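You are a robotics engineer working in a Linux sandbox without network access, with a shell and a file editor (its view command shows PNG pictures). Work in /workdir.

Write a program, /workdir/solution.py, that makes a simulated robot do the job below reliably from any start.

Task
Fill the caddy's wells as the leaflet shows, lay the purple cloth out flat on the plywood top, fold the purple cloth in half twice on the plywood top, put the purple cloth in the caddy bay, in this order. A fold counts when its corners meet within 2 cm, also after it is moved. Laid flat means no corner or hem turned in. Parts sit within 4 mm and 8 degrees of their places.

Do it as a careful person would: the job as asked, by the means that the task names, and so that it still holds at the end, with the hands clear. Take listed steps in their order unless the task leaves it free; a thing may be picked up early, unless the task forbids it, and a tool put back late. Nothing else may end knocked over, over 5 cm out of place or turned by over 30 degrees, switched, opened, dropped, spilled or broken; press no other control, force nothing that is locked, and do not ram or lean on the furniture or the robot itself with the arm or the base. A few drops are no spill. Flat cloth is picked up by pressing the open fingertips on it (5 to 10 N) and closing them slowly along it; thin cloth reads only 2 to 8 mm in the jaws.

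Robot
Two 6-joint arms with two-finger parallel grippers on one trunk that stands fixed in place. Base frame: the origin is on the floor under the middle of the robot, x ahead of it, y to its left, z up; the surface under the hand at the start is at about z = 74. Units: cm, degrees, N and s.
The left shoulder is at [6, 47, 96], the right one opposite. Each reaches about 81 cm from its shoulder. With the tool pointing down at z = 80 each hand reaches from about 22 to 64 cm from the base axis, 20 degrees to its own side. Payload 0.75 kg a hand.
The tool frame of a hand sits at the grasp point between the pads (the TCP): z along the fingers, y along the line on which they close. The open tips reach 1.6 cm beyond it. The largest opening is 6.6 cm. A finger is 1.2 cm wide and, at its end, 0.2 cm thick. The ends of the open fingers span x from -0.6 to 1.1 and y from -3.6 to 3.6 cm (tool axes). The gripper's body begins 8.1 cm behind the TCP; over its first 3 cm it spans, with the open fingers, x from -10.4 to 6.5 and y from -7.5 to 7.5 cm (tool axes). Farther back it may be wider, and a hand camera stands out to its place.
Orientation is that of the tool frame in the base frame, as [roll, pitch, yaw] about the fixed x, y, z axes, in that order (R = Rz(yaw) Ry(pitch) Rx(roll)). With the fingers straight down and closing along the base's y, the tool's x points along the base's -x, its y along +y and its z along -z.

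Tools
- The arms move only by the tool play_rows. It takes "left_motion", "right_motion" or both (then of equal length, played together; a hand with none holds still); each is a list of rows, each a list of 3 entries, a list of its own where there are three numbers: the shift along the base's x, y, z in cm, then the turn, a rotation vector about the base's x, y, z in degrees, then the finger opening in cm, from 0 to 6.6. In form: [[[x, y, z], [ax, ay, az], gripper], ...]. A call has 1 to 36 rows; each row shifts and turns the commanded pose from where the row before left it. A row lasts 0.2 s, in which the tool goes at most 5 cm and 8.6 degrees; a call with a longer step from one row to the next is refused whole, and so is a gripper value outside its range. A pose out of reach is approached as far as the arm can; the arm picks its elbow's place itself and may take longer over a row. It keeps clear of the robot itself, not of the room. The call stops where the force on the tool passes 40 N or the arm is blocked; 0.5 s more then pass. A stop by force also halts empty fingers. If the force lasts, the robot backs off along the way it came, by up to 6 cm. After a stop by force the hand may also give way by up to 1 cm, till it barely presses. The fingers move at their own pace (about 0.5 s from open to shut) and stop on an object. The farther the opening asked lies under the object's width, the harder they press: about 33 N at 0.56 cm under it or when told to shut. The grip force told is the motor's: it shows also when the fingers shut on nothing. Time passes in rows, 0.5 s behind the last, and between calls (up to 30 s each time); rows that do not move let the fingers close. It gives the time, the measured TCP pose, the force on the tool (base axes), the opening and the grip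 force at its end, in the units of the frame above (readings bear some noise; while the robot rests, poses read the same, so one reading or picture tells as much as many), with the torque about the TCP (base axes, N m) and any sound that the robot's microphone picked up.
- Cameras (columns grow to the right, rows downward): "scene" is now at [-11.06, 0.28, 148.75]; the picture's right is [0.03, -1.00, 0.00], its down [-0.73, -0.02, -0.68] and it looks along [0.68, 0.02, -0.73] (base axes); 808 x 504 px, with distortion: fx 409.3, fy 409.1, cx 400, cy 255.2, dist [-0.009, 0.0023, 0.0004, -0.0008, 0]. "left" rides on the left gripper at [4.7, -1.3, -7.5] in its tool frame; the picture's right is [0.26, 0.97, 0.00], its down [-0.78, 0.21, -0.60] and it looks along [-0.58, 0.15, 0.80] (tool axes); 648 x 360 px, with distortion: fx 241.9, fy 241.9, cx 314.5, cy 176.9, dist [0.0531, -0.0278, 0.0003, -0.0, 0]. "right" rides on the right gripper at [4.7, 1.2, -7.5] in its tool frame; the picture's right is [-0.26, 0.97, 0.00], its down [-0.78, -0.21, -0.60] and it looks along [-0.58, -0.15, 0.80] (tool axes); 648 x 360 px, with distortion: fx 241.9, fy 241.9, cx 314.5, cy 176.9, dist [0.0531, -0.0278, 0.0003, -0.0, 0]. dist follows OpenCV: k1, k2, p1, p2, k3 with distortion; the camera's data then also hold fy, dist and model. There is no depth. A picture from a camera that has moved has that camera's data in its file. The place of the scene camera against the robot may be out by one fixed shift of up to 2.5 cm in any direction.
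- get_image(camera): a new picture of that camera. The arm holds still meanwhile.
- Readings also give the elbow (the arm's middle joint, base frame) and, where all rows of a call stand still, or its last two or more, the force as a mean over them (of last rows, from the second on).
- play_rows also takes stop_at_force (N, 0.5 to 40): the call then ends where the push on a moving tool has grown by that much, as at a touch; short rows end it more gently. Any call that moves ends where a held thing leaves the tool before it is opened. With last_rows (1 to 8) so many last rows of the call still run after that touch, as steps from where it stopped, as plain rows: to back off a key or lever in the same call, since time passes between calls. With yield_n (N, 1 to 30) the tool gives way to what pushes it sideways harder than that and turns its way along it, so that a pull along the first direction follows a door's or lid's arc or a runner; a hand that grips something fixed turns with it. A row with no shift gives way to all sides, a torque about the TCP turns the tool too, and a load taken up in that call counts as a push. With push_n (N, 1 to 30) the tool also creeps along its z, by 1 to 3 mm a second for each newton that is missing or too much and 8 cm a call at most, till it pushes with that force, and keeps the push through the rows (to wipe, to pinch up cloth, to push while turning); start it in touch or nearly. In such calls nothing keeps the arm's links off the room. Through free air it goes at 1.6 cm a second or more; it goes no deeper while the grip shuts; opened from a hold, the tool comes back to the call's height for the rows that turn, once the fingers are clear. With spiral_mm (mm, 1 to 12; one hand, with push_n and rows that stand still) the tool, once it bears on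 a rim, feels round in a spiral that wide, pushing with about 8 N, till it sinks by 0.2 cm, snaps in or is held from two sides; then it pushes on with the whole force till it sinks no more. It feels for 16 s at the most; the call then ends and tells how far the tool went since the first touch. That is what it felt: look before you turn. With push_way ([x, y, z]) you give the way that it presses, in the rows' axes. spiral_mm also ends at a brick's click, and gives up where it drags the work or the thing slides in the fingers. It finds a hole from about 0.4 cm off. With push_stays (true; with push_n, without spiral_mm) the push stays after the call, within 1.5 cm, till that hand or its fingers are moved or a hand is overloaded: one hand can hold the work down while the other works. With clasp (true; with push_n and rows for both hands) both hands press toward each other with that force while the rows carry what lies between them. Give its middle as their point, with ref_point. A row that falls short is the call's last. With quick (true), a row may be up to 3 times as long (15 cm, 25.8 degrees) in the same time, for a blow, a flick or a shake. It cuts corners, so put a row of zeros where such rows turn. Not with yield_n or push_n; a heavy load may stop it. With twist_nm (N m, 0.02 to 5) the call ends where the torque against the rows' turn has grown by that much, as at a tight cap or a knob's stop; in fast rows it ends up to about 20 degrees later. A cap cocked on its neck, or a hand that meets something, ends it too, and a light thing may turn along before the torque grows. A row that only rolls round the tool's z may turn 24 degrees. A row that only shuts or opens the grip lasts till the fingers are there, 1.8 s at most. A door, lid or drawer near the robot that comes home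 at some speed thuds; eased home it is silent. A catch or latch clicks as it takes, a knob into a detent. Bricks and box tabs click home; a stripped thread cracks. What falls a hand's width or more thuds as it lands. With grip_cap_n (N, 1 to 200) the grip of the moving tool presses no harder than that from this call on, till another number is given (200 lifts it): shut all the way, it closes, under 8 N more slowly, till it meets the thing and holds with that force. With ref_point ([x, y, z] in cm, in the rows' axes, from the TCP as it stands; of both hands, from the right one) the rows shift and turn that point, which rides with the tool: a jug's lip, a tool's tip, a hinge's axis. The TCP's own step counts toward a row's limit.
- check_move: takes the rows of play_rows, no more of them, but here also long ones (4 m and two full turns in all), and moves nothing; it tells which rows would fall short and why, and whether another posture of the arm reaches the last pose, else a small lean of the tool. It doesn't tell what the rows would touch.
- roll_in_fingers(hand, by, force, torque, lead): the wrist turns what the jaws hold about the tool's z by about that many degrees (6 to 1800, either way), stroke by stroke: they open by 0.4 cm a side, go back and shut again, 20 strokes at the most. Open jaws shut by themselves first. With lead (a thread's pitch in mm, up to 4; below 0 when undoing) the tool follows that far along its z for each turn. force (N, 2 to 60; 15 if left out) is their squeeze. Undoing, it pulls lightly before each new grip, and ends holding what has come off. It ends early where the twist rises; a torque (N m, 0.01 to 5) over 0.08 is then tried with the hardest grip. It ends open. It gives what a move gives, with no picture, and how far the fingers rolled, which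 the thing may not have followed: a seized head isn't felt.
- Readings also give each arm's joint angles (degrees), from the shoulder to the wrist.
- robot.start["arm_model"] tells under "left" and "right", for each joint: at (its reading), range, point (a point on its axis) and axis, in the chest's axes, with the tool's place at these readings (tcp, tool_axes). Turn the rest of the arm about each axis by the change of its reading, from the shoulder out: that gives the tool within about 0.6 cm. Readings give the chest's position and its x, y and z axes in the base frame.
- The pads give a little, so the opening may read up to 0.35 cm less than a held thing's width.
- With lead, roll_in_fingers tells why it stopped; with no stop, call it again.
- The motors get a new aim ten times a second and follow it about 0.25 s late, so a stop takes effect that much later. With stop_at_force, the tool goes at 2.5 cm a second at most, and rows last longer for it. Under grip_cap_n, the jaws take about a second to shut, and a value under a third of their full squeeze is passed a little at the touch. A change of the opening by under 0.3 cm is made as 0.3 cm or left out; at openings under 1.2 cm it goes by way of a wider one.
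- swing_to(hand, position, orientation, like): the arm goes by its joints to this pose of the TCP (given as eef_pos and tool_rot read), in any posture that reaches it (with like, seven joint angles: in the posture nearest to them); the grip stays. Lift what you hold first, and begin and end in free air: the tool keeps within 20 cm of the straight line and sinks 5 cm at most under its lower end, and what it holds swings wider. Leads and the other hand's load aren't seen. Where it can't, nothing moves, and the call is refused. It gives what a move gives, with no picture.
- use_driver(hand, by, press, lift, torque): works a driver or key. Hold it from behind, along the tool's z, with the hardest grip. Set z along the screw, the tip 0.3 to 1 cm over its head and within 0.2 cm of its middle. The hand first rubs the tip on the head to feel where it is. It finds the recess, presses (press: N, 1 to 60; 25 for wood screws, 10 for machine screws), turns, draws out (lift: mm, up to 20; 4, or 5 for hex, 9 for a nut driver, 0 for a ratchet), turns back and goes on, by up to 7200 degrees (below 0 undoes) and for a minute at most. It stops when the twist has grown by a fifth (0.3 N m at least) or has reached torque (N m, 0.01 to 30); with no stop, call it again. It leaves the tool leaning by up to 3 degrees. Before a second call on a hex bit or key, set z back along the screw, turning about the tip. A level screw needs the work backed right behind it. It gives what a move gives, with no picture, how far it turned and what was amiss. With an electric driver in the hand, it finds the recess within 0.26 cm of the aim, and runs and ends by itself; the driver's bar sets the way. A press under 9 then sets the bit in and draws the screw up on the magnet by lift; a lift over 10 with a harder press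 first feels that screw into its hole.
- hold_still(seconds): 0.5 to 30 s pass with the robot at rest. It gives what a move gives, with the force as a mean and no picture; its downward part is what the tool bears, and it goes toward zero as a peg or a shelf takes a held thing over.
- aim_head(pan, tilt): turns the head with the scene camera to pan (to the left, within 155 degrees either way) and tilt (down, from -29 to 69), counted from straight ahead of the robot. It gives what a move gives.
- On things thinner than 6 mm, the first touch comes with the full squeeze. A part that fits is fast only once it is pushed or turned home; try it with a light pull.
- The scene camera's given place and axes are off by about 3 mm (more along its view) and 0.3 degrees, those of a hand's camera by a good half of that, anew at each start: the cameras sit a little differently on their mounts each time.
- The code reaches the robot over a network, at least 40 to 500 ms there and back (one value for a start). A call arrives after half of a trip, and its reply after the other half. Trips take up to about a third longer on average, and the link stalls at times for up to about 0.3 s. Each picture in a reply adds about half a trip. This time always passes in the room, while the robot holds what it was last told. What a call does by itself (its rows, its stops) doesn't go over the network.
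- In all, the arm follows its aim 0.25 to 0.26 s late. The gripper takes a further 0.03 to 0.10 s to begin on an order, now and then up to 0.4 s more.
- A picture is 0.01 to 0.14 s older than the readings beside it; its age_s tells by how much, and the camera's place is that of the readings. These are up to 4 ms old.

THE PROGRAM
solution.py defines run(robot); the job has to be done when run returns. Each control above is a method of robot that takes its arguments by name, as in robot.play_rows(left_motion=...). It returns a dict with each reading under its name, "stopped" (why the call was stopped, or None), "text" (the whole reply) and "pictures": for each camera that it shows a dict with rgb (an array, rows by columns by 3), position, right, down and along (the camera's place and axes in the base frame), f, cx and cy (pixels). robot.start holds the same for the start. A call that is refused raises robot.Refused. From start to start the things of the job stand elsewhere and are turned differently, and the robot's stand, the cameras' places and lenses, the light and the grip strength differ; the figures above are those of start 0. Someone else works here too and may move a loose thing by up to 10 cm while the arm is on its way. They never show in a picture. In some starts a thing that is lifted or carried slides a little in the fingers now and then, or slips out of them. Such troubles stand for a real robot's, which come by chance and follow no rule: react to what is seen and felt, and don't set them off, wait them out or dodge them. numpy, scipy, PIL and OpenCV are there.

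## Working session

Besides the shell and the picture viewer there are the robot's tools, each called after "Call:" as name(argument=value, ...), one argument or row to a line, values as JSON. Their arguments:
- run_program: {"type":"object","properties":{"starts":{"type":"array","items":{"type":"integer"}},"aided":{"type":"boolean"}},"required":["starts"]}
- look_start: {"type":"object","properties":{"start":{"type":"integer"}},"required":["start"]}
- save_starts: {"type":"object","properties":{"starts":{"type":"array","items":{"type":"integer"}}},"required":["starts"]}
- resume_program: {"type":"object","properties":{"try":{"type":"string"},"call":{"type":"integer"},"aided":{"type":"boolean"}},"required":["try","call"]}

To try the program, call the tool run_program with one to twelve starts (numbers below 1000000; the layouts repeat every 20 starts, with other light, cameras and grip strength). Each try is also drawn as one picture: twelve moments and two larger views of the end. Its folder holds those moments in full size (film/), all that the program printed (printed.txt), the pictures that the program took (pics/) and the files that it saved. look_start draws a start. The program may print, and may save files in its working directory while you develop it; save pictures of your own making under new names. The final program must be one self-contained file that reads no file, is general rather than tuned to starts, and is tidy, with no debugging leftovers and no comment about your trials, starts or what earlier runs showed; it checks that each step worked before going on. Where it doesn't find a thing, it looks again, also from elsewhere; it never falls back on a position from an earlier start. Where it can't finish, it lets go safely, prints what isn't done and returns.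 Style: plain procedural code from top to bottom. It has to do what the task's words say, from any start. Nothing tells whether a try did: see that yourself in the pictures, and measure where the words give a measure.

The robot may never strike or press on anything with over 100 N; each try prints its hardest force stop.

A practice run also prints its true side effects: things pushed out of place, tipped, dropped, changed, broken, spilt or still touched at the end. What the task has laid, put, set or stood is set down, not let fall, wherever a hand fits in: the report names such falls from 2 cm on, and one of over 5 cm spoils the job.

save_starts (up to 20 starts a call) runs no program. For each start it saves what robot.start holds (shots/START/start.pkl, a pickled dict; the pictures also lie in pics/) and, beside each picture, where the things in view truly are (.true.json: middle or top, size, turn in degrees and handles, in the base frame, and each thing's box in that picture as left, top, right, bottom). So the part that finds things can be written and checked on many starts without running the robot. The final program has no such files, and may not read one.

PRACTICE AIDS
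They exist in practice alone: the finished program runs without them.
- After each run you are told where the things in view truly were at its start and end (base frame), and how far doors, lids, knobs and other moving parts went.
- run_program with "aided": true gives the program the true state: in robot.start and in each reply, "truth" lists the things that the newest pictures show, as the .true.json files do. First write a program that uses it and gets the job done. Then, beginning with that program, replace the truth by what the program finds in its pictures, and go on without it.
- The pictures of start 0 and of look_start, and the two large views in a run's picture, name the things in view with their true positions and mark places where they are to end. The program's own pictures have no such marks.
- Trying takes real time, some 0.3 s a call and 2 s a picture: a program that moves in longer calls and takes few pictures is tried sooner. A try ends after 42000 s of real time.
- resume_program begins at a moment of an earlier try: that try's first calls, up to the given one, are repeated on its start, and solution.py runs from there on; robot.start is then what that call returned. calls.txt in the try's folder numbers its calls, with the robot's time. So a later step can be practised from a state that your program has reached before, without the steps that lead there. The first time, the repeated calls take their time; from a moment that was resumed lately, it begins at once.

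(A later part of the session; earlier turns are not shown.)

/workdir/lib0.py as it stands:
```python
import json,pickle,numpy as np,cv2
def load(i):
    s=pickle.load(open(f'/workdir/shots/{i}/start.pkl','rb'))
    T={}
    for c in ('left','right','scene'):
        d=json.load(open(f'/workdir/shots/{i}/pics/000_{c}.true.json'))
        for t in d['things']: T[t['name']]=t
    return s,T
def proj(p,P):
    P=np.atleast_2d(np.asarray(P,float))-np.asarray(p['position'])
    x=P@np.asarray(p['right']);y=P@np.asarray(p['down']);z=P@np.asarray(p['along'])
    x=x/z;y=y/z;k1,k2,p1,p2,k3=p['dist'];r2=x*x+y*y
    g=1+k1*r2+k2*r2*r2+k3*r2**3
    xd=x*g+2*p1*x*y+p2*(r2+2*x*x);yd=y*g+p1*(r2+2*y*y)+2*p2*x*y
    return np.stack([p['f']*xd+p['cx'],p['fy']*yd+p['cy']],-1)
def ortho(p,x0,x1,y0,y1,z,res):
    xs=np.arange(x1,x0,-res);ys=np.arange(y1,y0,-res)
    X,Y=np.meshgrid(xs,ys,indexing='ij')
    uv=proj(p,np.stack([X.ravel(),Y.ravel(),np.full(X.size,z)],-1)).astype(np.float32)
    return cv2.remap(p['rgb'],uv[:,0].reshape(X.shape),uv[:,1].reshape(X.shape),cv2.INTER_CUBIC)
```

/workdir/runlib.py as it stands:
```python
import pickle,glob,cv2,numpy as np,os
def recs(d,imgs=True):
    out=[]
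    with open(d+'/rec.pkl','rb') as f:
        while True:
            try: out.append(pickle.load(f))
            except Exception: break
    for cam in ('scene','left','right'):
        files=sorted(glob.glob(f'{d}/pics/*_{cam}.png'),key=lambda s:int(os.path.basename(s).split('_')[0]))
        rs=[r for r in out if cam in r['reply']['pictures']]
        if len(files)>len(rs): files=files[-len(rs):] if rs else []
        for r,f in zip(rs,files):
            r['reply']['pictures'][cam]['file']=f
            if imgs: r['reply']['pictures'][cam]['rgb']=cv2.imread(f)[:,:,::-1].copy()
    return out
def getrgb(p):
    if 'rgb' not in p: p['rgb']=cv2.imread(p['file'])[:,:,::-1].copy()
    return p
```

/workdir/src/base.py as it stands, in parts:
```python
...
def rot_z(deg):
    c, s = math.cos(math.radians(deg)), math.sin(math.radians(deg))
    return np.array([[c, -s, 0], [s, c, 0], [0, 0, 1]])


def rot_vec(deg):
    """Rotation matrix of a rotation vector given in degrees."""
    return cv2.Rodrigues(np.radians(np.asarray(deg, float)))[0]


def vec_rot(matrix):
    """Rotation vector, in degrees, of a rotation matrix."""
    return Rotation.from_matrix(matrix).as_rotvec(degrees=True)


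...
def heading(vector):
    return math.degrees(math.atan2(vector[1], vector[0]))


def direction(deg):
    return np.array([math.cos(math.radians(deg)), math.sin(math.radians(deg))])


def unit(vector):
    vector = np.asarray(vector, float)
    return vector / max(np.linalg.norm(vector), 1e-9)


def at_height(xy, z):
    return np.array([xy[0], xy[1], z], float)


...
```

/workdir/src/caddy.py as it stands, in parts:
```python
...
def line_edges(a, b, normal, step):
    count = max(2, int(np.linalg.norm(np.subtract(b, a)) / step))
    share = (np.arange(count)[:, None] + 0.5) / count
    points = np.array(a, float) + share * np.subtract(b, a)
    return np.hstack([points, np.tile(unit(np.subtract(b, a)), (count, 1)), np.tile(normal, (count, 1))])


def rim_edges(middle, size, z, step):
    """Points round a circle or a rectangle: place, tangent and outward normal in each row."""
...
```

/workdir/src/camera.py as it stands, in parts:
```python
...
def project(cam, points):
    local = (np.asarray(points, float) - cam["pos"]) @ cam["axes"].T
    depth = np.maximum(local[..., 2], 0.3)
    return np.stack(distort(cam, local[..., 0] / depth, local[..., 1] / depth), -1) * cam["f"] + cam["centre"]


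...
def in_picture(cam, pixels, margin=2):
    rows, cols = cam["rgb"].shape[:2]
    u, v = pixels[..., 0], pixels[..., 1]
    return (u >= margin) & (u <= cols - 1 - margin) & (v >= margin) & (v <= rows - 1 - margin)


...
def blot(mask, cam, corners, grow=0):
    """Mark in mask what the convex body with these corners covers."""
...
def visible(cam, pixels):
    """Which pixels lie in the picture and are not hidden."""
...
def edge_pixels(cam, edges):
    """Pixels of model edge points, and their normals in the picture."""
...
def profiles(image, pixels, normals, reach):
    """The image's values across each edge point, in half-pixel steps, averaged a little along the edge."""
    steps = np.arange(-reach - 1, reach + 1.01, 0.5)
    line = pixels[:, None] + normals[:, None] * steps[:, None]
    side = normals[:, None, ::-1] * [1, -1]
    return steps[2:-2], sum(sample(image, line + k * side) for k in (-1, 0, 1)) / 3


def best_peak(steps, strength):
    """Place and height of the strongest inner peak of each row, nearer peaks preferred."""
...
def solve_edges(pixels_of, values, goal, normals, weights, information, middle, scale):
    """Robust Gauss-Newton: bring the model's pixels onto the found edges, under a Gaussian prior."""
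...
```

View /workdir/tmp/a.png

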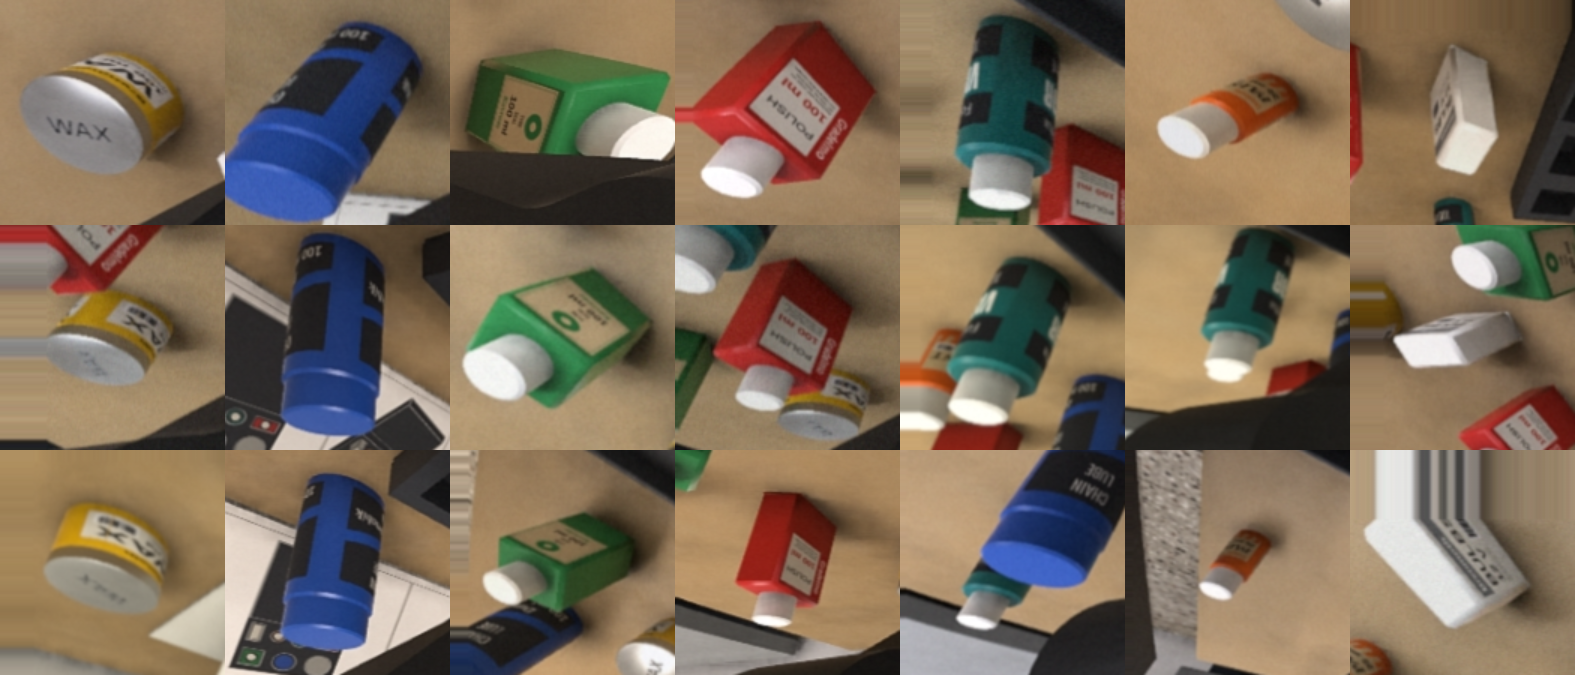

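```bash
cd /workdir
cat > src/items.py <<'E'


# --------------------------------------------------------------- the parts

# Each part is a stack of pieces: (diameter or two side lengths, foot, top, radius of the edges).
PARTS = {"tin": [((5.6,), 0.0, 3.9, 0.1), ((5.7,), 3.9, 4.8, 0.1)],
         "blue": [((4.5,), 0.0, 9.0, 0.2), ((4.1,), 9.0, 11.2, 0.2)],
         "green": [((3.8, 3.8), 0.0, 7.4, 0.2), ((2.2,), 7.4, 9.2, 0.1)],
         "red": [((2.6, 5.0), 0.0, 8.0, 0.2), ((2.0,), 8.0, 9.8, 0.1)],
         "teal": [((3.4,), 0.0, 8.0, 0.2), ((2.2,), 8.0, 10.0, 0.1)],
         "orange": [((2.5,), 0.0, 4.8, 0.2), ((2.0,), 4.8, 6.8, 0.1)],
         "white": [((4.2, 2.2), 0.0, 5.8, 0.15)]}


def piece_distance(piece, local):
    """Signed distance from points, in the part's own axes, to one piece of it."""
    size, foot, top, _ = piece
    rise = np.abs(local[..., 2] - (foot + top) / 2) - (top - foot) / 2
    if len(size) == 1:
        gaps = np.stack([np.hypot(local[..., 0], local[..., 1]) - size[0] / 2, rise], -1)
    else:
        gaps = np.stack([np.abs(local[..., 0]) - size[0] / 2, np.abs(local[..., 1]) - size[1] / 2, rise], -1)
    return np.linalg.norm(np.maximum(gaps, 0), axis=-1) + np.minimum(gaps.max(-1), 0)


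def piece_corners(piece):
    size, foot, top, _ = piece
    if len(size) == 1:
        ring = [direction(turn) * size[0] / 2 for turn in range(0, 360, 20)]
    else:
        ring = [(a * size[0] / 2, b * size[1] / 2) for a in (-1, 1) for b in (-1, 1)]
    return np.array([at_height(point, z) for point in ring for z in (foot, top)])


def piece_outline(piece, eye, step):
    """The outline of one piece as seen from eye, in the part's own axes, with outward normals."""
    size, foot, top, radius = piece
    core = np.array(size) - 2 * radius
    low, high = foot + radius, top - radius
    found = []
    for z, way in ((low, -1), (high, 1)):
        rim = rim_edges((0, 0), core, z, step)
        side_seen = np.sum((eye - rim[:, :3]) * rim[:, 6:9], 1) > 0
        rim[:, 8] = way
        found.append(rim[side_seen != (way * (eye[2] - z) > 0)])
    if len(size) == 1:
        spread = math.degrees(math.acos(min(1.0, core[0] / 2 / max(math.hypot(eye[0], eye[1]), 1e-6))))
        posts = [direction(heading(eye) + side * spread) * core[0] / 2 for side in (-1, 1) if spread > 0]
    else:
        posts = [np.array([a, b]) * core / 2 for a in (-1, 1) for b in (-1, 1)
                 if (a * eye[0] > core[0] / 2) != (b * eye[1] > core[1] / 2)]
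    found += [line_edges(at_height(post, low), at_height(post, high), at_height(unit(post), 0), step) for post in posts]
    edges = np.vstack(found)
    normal = np.cross(edges[:, 3:6], eye - edges[:, :3])
    normal *= (np.sign(np.sum(normal * edges[:, 6:9], 1)) / np.linalg.norm(normal, axis=1))[:, None]
    return np.hstack([edges[:, :3] + radius * normal, edges[:, 3:6], normal])


def part_outline(name, pos, rot, eye, step=0.25):
    """The visible outlines of a part's pieces, in the base frame."""
    eye = rot.T @ (eye - pos)
    pieces = PARTS[name]
    found = []
    for piece in pieces:
        edges = piece_outline(piece, eye, step)
        way = eye - edges[:, :3]
        way /= np.linalg.norm(way, axis=1, keepdims=True)
        sight = edges[:, None, :3] + way[:, None] * np.arange(0.1, 9, 0.3)[:, None]
        for other in pieces:
            if other is not piece:
                keep = piece_distance(other, sight).min(1) > -0.02
                edges, sight = edges[keep], sight[keep]
        found.append(edges)
    edges = np.vstack(found).reshape(-1, 3, 3) @ rot.T
    edges[:, 0] += pos
    return edges.reshape(-1, 9)


def blot_part(mask, cam, name, pos, rot, grow=0):
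    for piece in PARTS[name]:
        blot(mask, cam, pos + piece_corners(piece) @ rot.T, grow)


def fit_part(cam, name, pos, rot, spread, reaches=(6, 4, 2.5, 2), pivot=0.0, start=None):
    """Lay a part's outline on the picture by a shift and a turn about its axis' point at height pivot.

    Gives its pose, the number of outline points that agree and their share."""
    colours = cv2.GaussianBlur(cam["rgb"].astype(np.float32), (0, 0), 0.6)
    prior = np.diag(1 / np.asarray(spread, float) ** 2)

    def placed(c):
        turned = rot_vec(c[3:]) @ rot
        return pos + c[:3] + (rot - turned)[:, 2] * pivot, turned

    change = np.zeros(6) if start is None else np.array(start, float)
    for reach in reaches:
        now_pos, now_rot = placed(change)
        edges = part_outline(name, now_pos, now_rot, cam["pos"])
        pixels, normals = edge_pixels(cam, edges)
        use = visible(cam, pixels)
        if use.sum() < 12:
            return pos, rot, 0, 0.0
        steps, values = profiles(colours, pixels[use], normals[use], reach)
        offset, height = best_peak(steps, np.linalg.norm(values[:, 4:] - values[:, :-4], axis=2))
        contrast = height / (np.linalg.norm(values, axis=2).mean(1) + 20)
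        weights = np.clip((contrast - 0.04) / 0.15, 0, 1) * 0.5
        local = (edges[use, :3] - now_pos) @ now_rot

        def pixels_of(c):
            trial_pos, trial_rot = placed(c)
            return project(cam, trial_pos + local @ trial_rot.T)

        change, _, miss = solve_edges(pixels_of, change, pixels[use] + normals[use] * offset[:, None],
                                      normals[use], weights, prior, np.zeros(6), 0.5 * reach)
    agree = (np.abs(miss) < 1.0) & (contrast > 0.08)
    fit_part.last = (edges[use], pixels[use] + normals[use] * offset[:, None], normals[use], weights, miss)  # DEV
    return *placed(change), int(agree.sum()), float(agree.mean())
E
cat > t10.py <<'E'
exec(''.join(open(f'src/{n}.py').read() for n in ('base','camera','caddy','items')))
import pickle
np.set_printoptions(precision=2,suppress=True,linewidth=200)
views=pickle.load(open('tmp/views.pkl','rb'))
NAMES={'wax tin':'tin','pocket lube can':'blue','tyre sealant bottle':'green','chrome polish bottle':'red','visor spray bottle':'teal','touch-up paint bottle':'orange','spare bulb case':'white'}
out=[]
for nm,name in NAMES.items():
    cand=[]
    for s,cam,T in views:
        c=np.array(T[nm]['centre']);u=project(cam,np.array([c,c+[0,0,T[nm]['size'][2]/2],c-[0,0,T[nm]['size'][2]/2]]));d=np.linalg.norm(c-cam['pos'])
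        if visible(cam,u).all() and in_picture(cam,u,12).all() and (c-cam['pos'])@cam['axes'][2]>5 and d<27: cand.append((d,cam,at_height(c,74),rot_z(T[nm]['yaw']+90),u[0]))
    cand.sort(key=lambda a:a[0]);cand=cand[:14]
    def vec(): return np.array([v for p in PARTS[name] for v in (*p[0],p[2],p[3])])
    def setv(x):
        k=0;P=[];z=0
        for p in PARTS[name]:
            n=len(p[0]);P.append((tuple(x[k:k+n]),z,x[k+n],max(x[k+n+1],0.02)));z=x[k+n];k+=n+2
        PARTS[name]=P
    x0=vec();sig=np.array([v for i,p in enumerate(PARTS[name]) for v in (*[0.3]*len(p[0]),0.02 if i==len(PARTS[name])-1 else 0.5,0.1)])
    for it in range(5):
        H=np.diag(1/sig**2);g=(x0-vec())/sig**2;fits=[]
        for d,cam,p,R,u in cand:
            p2,R2,n,sh=fit_part(cam,name,p,R,[.3,.3,.1,.1,.1,3],(5,4,3,3) if it<3 else (4,2,2));E,goal,nr,w,miss=fit_part.last;fits.append((p2,R2,n,sh,E,miss))
            if sh<0.4: continue
            x=vec();A=[];loc=(E[:,:3]-p2)@R2;nl=E[:,6:9]@R2
            which=np.argmin([np.abs(piece_distance(pc,loc-0.05*nl)+0.07) for pc in PARTS[name]],0)
            def sup():
                v=[]
                for pc in PARTS[name]:
                    r=pc[3];hs=np.array(pc[0])/2-r
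                    v.append((np.hypot(nl[:,0],nl[:,1])*hs[0] if len(hs)==1 else np.abs(nl[:,:2])@hs)+np.maximum(nl[:,2]*(pc[2]-r),nl[:,2]*(pc[1]+r))+r)
                return np.array(v)[which,np.arange(len(E))]
            s0=sup();p0=project(cam,E[:,:3]);px=np.sum((project(cam,E[:,:3]+1e-3*E[:,6:9])-p0)*nr,1)/1e-3
            for e in np.eye(len(x)): setv(x+1e-3*e);A.append((sup()-s0)/1e-3*px)
            setv(x);A=np.array(A).T
            B=np.stack([np.sum((project(cam,E[:,:3]+1e-3*e)-p0)*nr,1)/1e-3 for e in np.eye(3)],1);miss=np.sum((goal-p0)*nr,1);W=w/(1+miss**2/4)**2
            Bi=np.linalg.inv(B.T@(B*W[:,None])+np.diag([50,50,300]));AB=A.T@(B*W[:,None]);H+=A.T@(A*W[:,None])-AB@Bi@AB.T;g+=A.T@(W*miss)-AB@Bi@(B.T@(W*miss)-np.diag([50,50,300])@(p2-p))
        setv(vec()+np.linalg.solve(H,g))
    D=np.array([np.r_[f[0]-c[2],vec_rot(f[1]@c[3].T)[2]] for f,c in zip(fits,cand) if f[3]>0.5])
    print(name,vec(),'n',len(D),'/',len(cand),'share',np.mean([f[3] for f in fits]).round(2),'bias',D.mean(0),'sd',D.std(0))
    col=[]
    for (d,cam,p,R,u),f in list(zip(cand,fits))[:2]:
        im=cv2.resize(cv2.getRectSubPix(cam['rgb'],(150,150),tuple(u.astype(float))),(225,225))[:,:,::-1].copy()
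        for q,m in zip((project(cam,f[4][:,:3])-u+75)*1.5-.5,f[5]):
            if 0<q.min() and q.max()<224: im[int(round(q[1])),int(round(q[0]))]=(0,255,0) if abs(m)<1 else (255,0,255)
        col.append(im)
    out.append(np.vstack(col))
cv2.imwrite('tmp/a.png',np.hstack(out))
E
python3 t10.py
```

```text
tin [5.59 3.73 0.17 5.62 4.8  0.05] n 11 / 11 share 0.81 bias [ 0.05 -0.06  0.01  0.08] sd [0.02 0.04 0.02 0.14]
blue [ 4.47  9.18  0.21  4.18 11.21  0.14] n 9 / 9 share 0.9 bias [ 0.05 -0.1   0.01  0.1 ] sd [0.09 0.04 0.05 0.22]
green [3.83 3.8  7.25 0.41 2.1  9.19 0.08] n 12 / 12 share 0.89 bias [ 0.03 -0.05 -0.    0.46] sd [0.06 0.07 0.04 0.88]
red [2.62 4.99 7.82 0.38 2.11 9.79 0.1 ] n 9 / 9 share 0.95 bias [ 0.05 -0.08  0.    0.17] sd [0.02 0.07 0.03 0.32]
teal [ 3.38  7.99  0.23  2.11 10.    0.14] n 7 / 7 share 0.89 bias [ 0.05 -0.06  0.01  0.05] sd [0.02 0.04 0.03 0.2 ]
orange [2.47 4.82 0.21 2.08 6.8  0.07] n 10 / 10 share 0.87 bias [-0.02 -0.1   0.01  0.01] sd [0.04 0.03 0.01 0.04]
white [4.21 2.22 5.8  0.33] n 10 / 10 share 0.96 bias [ 0.02 -0.09  0.   -0.13] sd [0.03 0.03 0.02 0.44]
```

View /workdir/tmp/a.png

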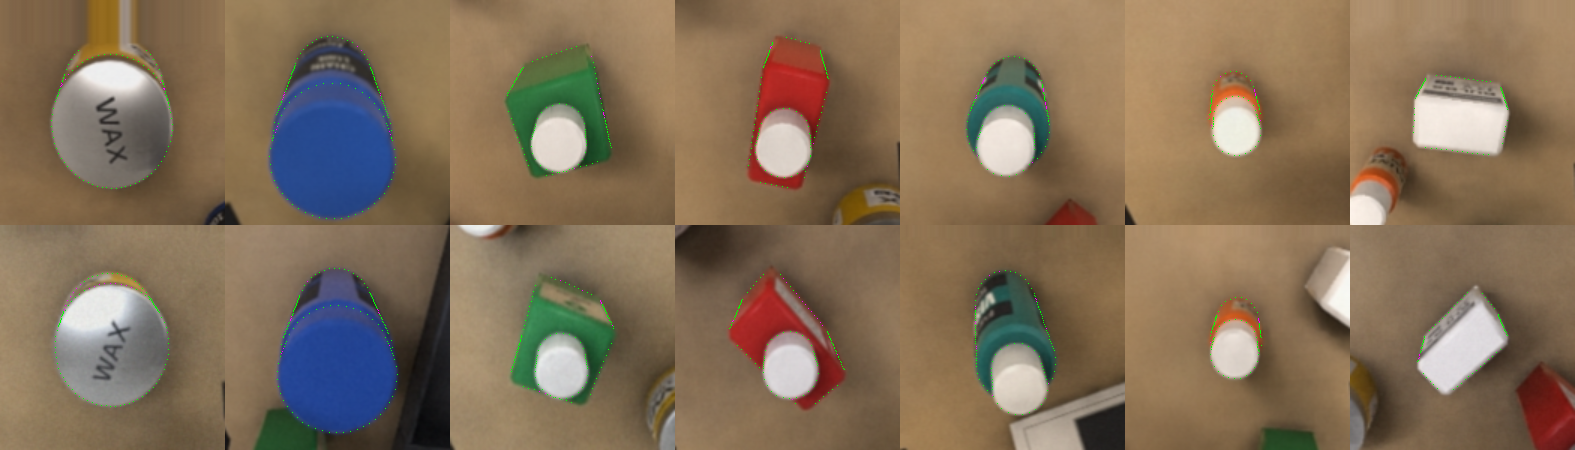

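```bash
cd /workdir && ls && wc -l src/*.py && cat src/base.py
```

```text
exp_cal.py
exp_fine.py
lib0.py
mont.py
pics
runlib.py
runs
shots
solution.py
src
start0
t1.py
t10.py
t2.py
t3.py
t4.py
t5.py
t6.py
t7.py
t8.py
t9.py
tmp
  169 src/base.py
  157 src/caddy.py
  139 src/camera.py
   44 src/dev.py
  117 src/items.py
  626 total
import math

import cv2
import numpy as np
from scipy import ndimage
from scipy.optimize import least_squares
from scipy.spatial.transform import Rotation

# ---------------------------------------------------------------- geometry

TOOL_DOWN = np.diag([-1.0, 1.0, -1.0])
MIRROR = np.diag([1.0, -1.0, 1.0])
UP = np.array([0.0, 0.0, 1.0])


def rot_x(deg):
    c, s = math.cos(math.radians(deg)), math.sin(math.radians(deg))
    return np.array([[1, 0, 0], [0, c, -s], [0, s, c]])


def rot_y(deg):
    c, s = math.cos(math.radians(deg)), math.sin(math.radians(deg))
    return np.array([[c, 0, s], [0, 1, 0], [-s, 0, c]])


def rot_z(deg):
    c, s = math.cos(math.radians(deg)), math.sin(math.radians(deg))
    return np.array([[c, -s, 0], [s, c, 0], [0, 0, 1]])


def rot_vec(deg):
    """Rotation matrix of a rotation vector given in degrees."""
    return cv2.Rodrigues(np.radians(np.asarray(deg, float)))[0]


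def vec_rot(matrix):
    """Rotation vector, in degrees, of a rotation matrix."""
    return Rotation.from_matrix(matrix).as_rotvec(degrees=True)


def tool_rot(azimuth, tilt=0.0):
    """Tool orientation: fingers down, leaning by tilt toward azimuth, closing across it."""
    return rot_z(azimuth) @ rot_y(-tilt) @ TOOL_DOWN


def wrap(deg, period=360.0):
    return (deg + period / 2) % period - period / 2


def heading(vector):
    return math.degrees(math.atan2(vector[1], vector[0]))


def direction(deg):
    return np.array([math.cos(math.radians(deg)), math.sin(math.radians(deg))])


def unit(vector):
    vector = np.asarray(vector, float)
    return vector / max(np.linalg.norm(vector), 1e-9)


def at_height(xy, z):
    return np.array([xy[0], xy[1], z], float)


# -------------------------------------------------------------- kinematics

SHOULDER = {"left": np.array([6.0, 47.0, 96.0]), "right": np.array([6.0, -47.0, 96.0])}
UPPER_ARM, FOREARM, HAND_LENGTH, ELBOW_OFFSET = 30.594, 30.0, 20.0, 11.31
JOINT_LOW = np.array([-100.0, -70.0, 36.0, -115.0, 14.0, -168.0])
JOINT_HIGH = np.array([100.0, 66.0, 165.0, 115.0, 120.0, 168.0])
TOOL_IN_WRIST = np.array([[0.0, 0.0, 1.0], [0.0, 1.0, 0.0], [-1.0, 0.0, 0.0]])


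def arm_points(hand, q):
    """Elbow, wrist, TCP and tool orientation for the six joint angles."""
    waist = rot_z(q[0])
    elbow = waist @ rot_y(q[1] + ELBOW_OFFSET)[:, 2] * UPPER_ARM
    forearm = waist @ rot_y(q[1] + q[2] - 90)
    wrist = elbow + forearm[:, 0] * FOREARM
    rot = forearm @ rot_x(q[3]) @ rot_y(q[4]) @ rot_x(q[5]) @ TOOL_IN_WRIST
    points = np.array([elbow, wrist, wrist + rot[:, 2] * HAND_LENGTH])
    if hand == "left":
        points, rot = points @ MIRROR, MIRROR @ rot @ MIRROR
    return points + SHOULDER[hand], rot


def forward(hand, q):
    points, rot = arm_points(hand, q)
    return points[2], rot


def inverse(hand, pos, rot):
    """Joint angles of the elbow-up, wrist-bent-down posture; out of reach, the arm comes out straight."""
    wrist = pos - rot[:, 2] * HAND_LENGTH - SHOULDER[hand]
    if hand == "left":
        wrist, rot = MIRROR @ wrist, MIRROR @ rot @ MIRROR
    reach = math.sqrt(wrist @ wrist)
    waist = heading(wrist)
    rise = math.degrees(math.asin(wrist[2] / reach))
    reach = min(max(reach, 2.0), UPPER_ARM + FOREARM - 1e-6)
    at_shoulder = math.degrees(math.acos((UPPER_ARM ** 2 + reach ** 2 - FOREARM ** 2) / (2 * UPPER_ARM * reach)))
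    at_wrist = math.degrees(math.acos((FOREARM ** 2 + reach ** 2 - UPPER_ARM ** 2) / (2 * FOREARM * reach)))
    shoulder = 90 - rise - at_shoulder - ELBOW_OFFSET
    dip = at_wrist - rise
    m = (rot_z(waist) @ rot_y(dip)).T @ rot @ TOOL_IN_WRIST.T
    return np.array([waist, shoulder, dip + 90 - shoulder,
                     math.degrees(math.atan2(m[1, 0], -m[2, 0])),
                     math.degrees(math.acos(min(1.0, max(-1.0, m[0, 0])))),
                     math.degrees(math.atan2(m[0, 1], m[0, 2]))])


def reading(reply, hand):
    """TCP position and orientation as the motors read them."""
    rot = Rotation.from_euler("xyz", reply[hand + "_tool_rot"], degrees=True).as_matrix()
    return np.array(reply[hand + "_eef_pos"], float), rot


def joint_margin(q):
    """Degrees left to the nearest bound of the joints' comfortable range."""
    return float(min(np.min(q - JOINT_LOW), np.min(JOINT_HIGH - q)))


# An arm's errors: six joint zeros, shift and lean of its foot, three link lengths, shift and turn of its camera.
ERROR_SPREAD = np.array([0.9, 0.5, 0.5, 2.5, 2.5, 2.5, 1.5, 1.5, 0.5, 0.35, 0.35,
                         0.15, 0.15, 0.12, 0.1, 0.1, 0.1, 0.15, 0.15, 0.15])


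def true_pose(hand, errors, q):
    """Where the tool truly is when the motors read the joint angles q."""
    (elbow, wrist, tcp), rot = arm_points(hand, q + errors[:6])
    foot = SHOULDER[hand]
    tcp = tcp + errors[11] * (elbow - foot) / UPPER_ARM + errors[12] * (wrist - elbow) / FOREARM + errors[13] * rot[:, 2]
    lean = rot_x(errors[9]) @ rot_y(errors[10])
    return foot + lean @ (tcp - foot) + errors[6:9], lean @ rot


def joints_for(hand, errors, pos, rot):
    """The joint readings at which the tool truly has this pose."""
    lean = rot_x(errors[9]) @ rot_y(errors[10])
    rot = lean.T @ rot
    pos = SHOULDER[hand] + lean.T @ (pos - errors[6:9] - SHOULDER[hand]) - errors[13] * rot[:, 2]
    (elbow, wrist, _), _ = arm_points(hand, inverse(hand, pos, rot))
    pos = pos - errors[11] * (elbow - SHOULDER[hand]) / UPPER_ARM - errors[12] * (wrist - elbow) / FOREARM
    return inverse(hand, pos, rot) - errors[:6]


def true_camera(hand, errors, q, mount):
    """True place and axes of the hand's camera."""
    pos, rot = true_pose(hand, errors, q)
    return pos + rot @ (mount[0] + errors[14:17]), mount[1] @ (rot @ rot_vec(errors[17:20])).T


def fit_errors(hand, errors, mount, sightings):
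    """The arm's errors that best explain where its camera was found to be."""
    def misses(values):
        parts = [values / ERROR_SPREAD]
        for q, pos, axes, weight in sightings:
            cam_pos, cam_axes = true_camera(hand, values, q, mount)
            turn = np.degrees(cv2.Rodrigues(cam_axes.T @ axes)[0].ravel())
            parts.append(weight @ np.r_[cam_pos - pos, turn])
        return np.concatenate(parts)

    for _ in range(3):
        now = misses(errors)
        slopes = np.stack([(misses(errors + 1e-4 * e) - now) / 1e-4 for e in np.eye(len(errors))], 1)
        errors = errors - np.linalg.lstsq(slopes, now, rcond=None)[0]
    return errors, np.linalg.norm(misses(errors)[len(errors):].reshape(-1, 6), axis=1)
```

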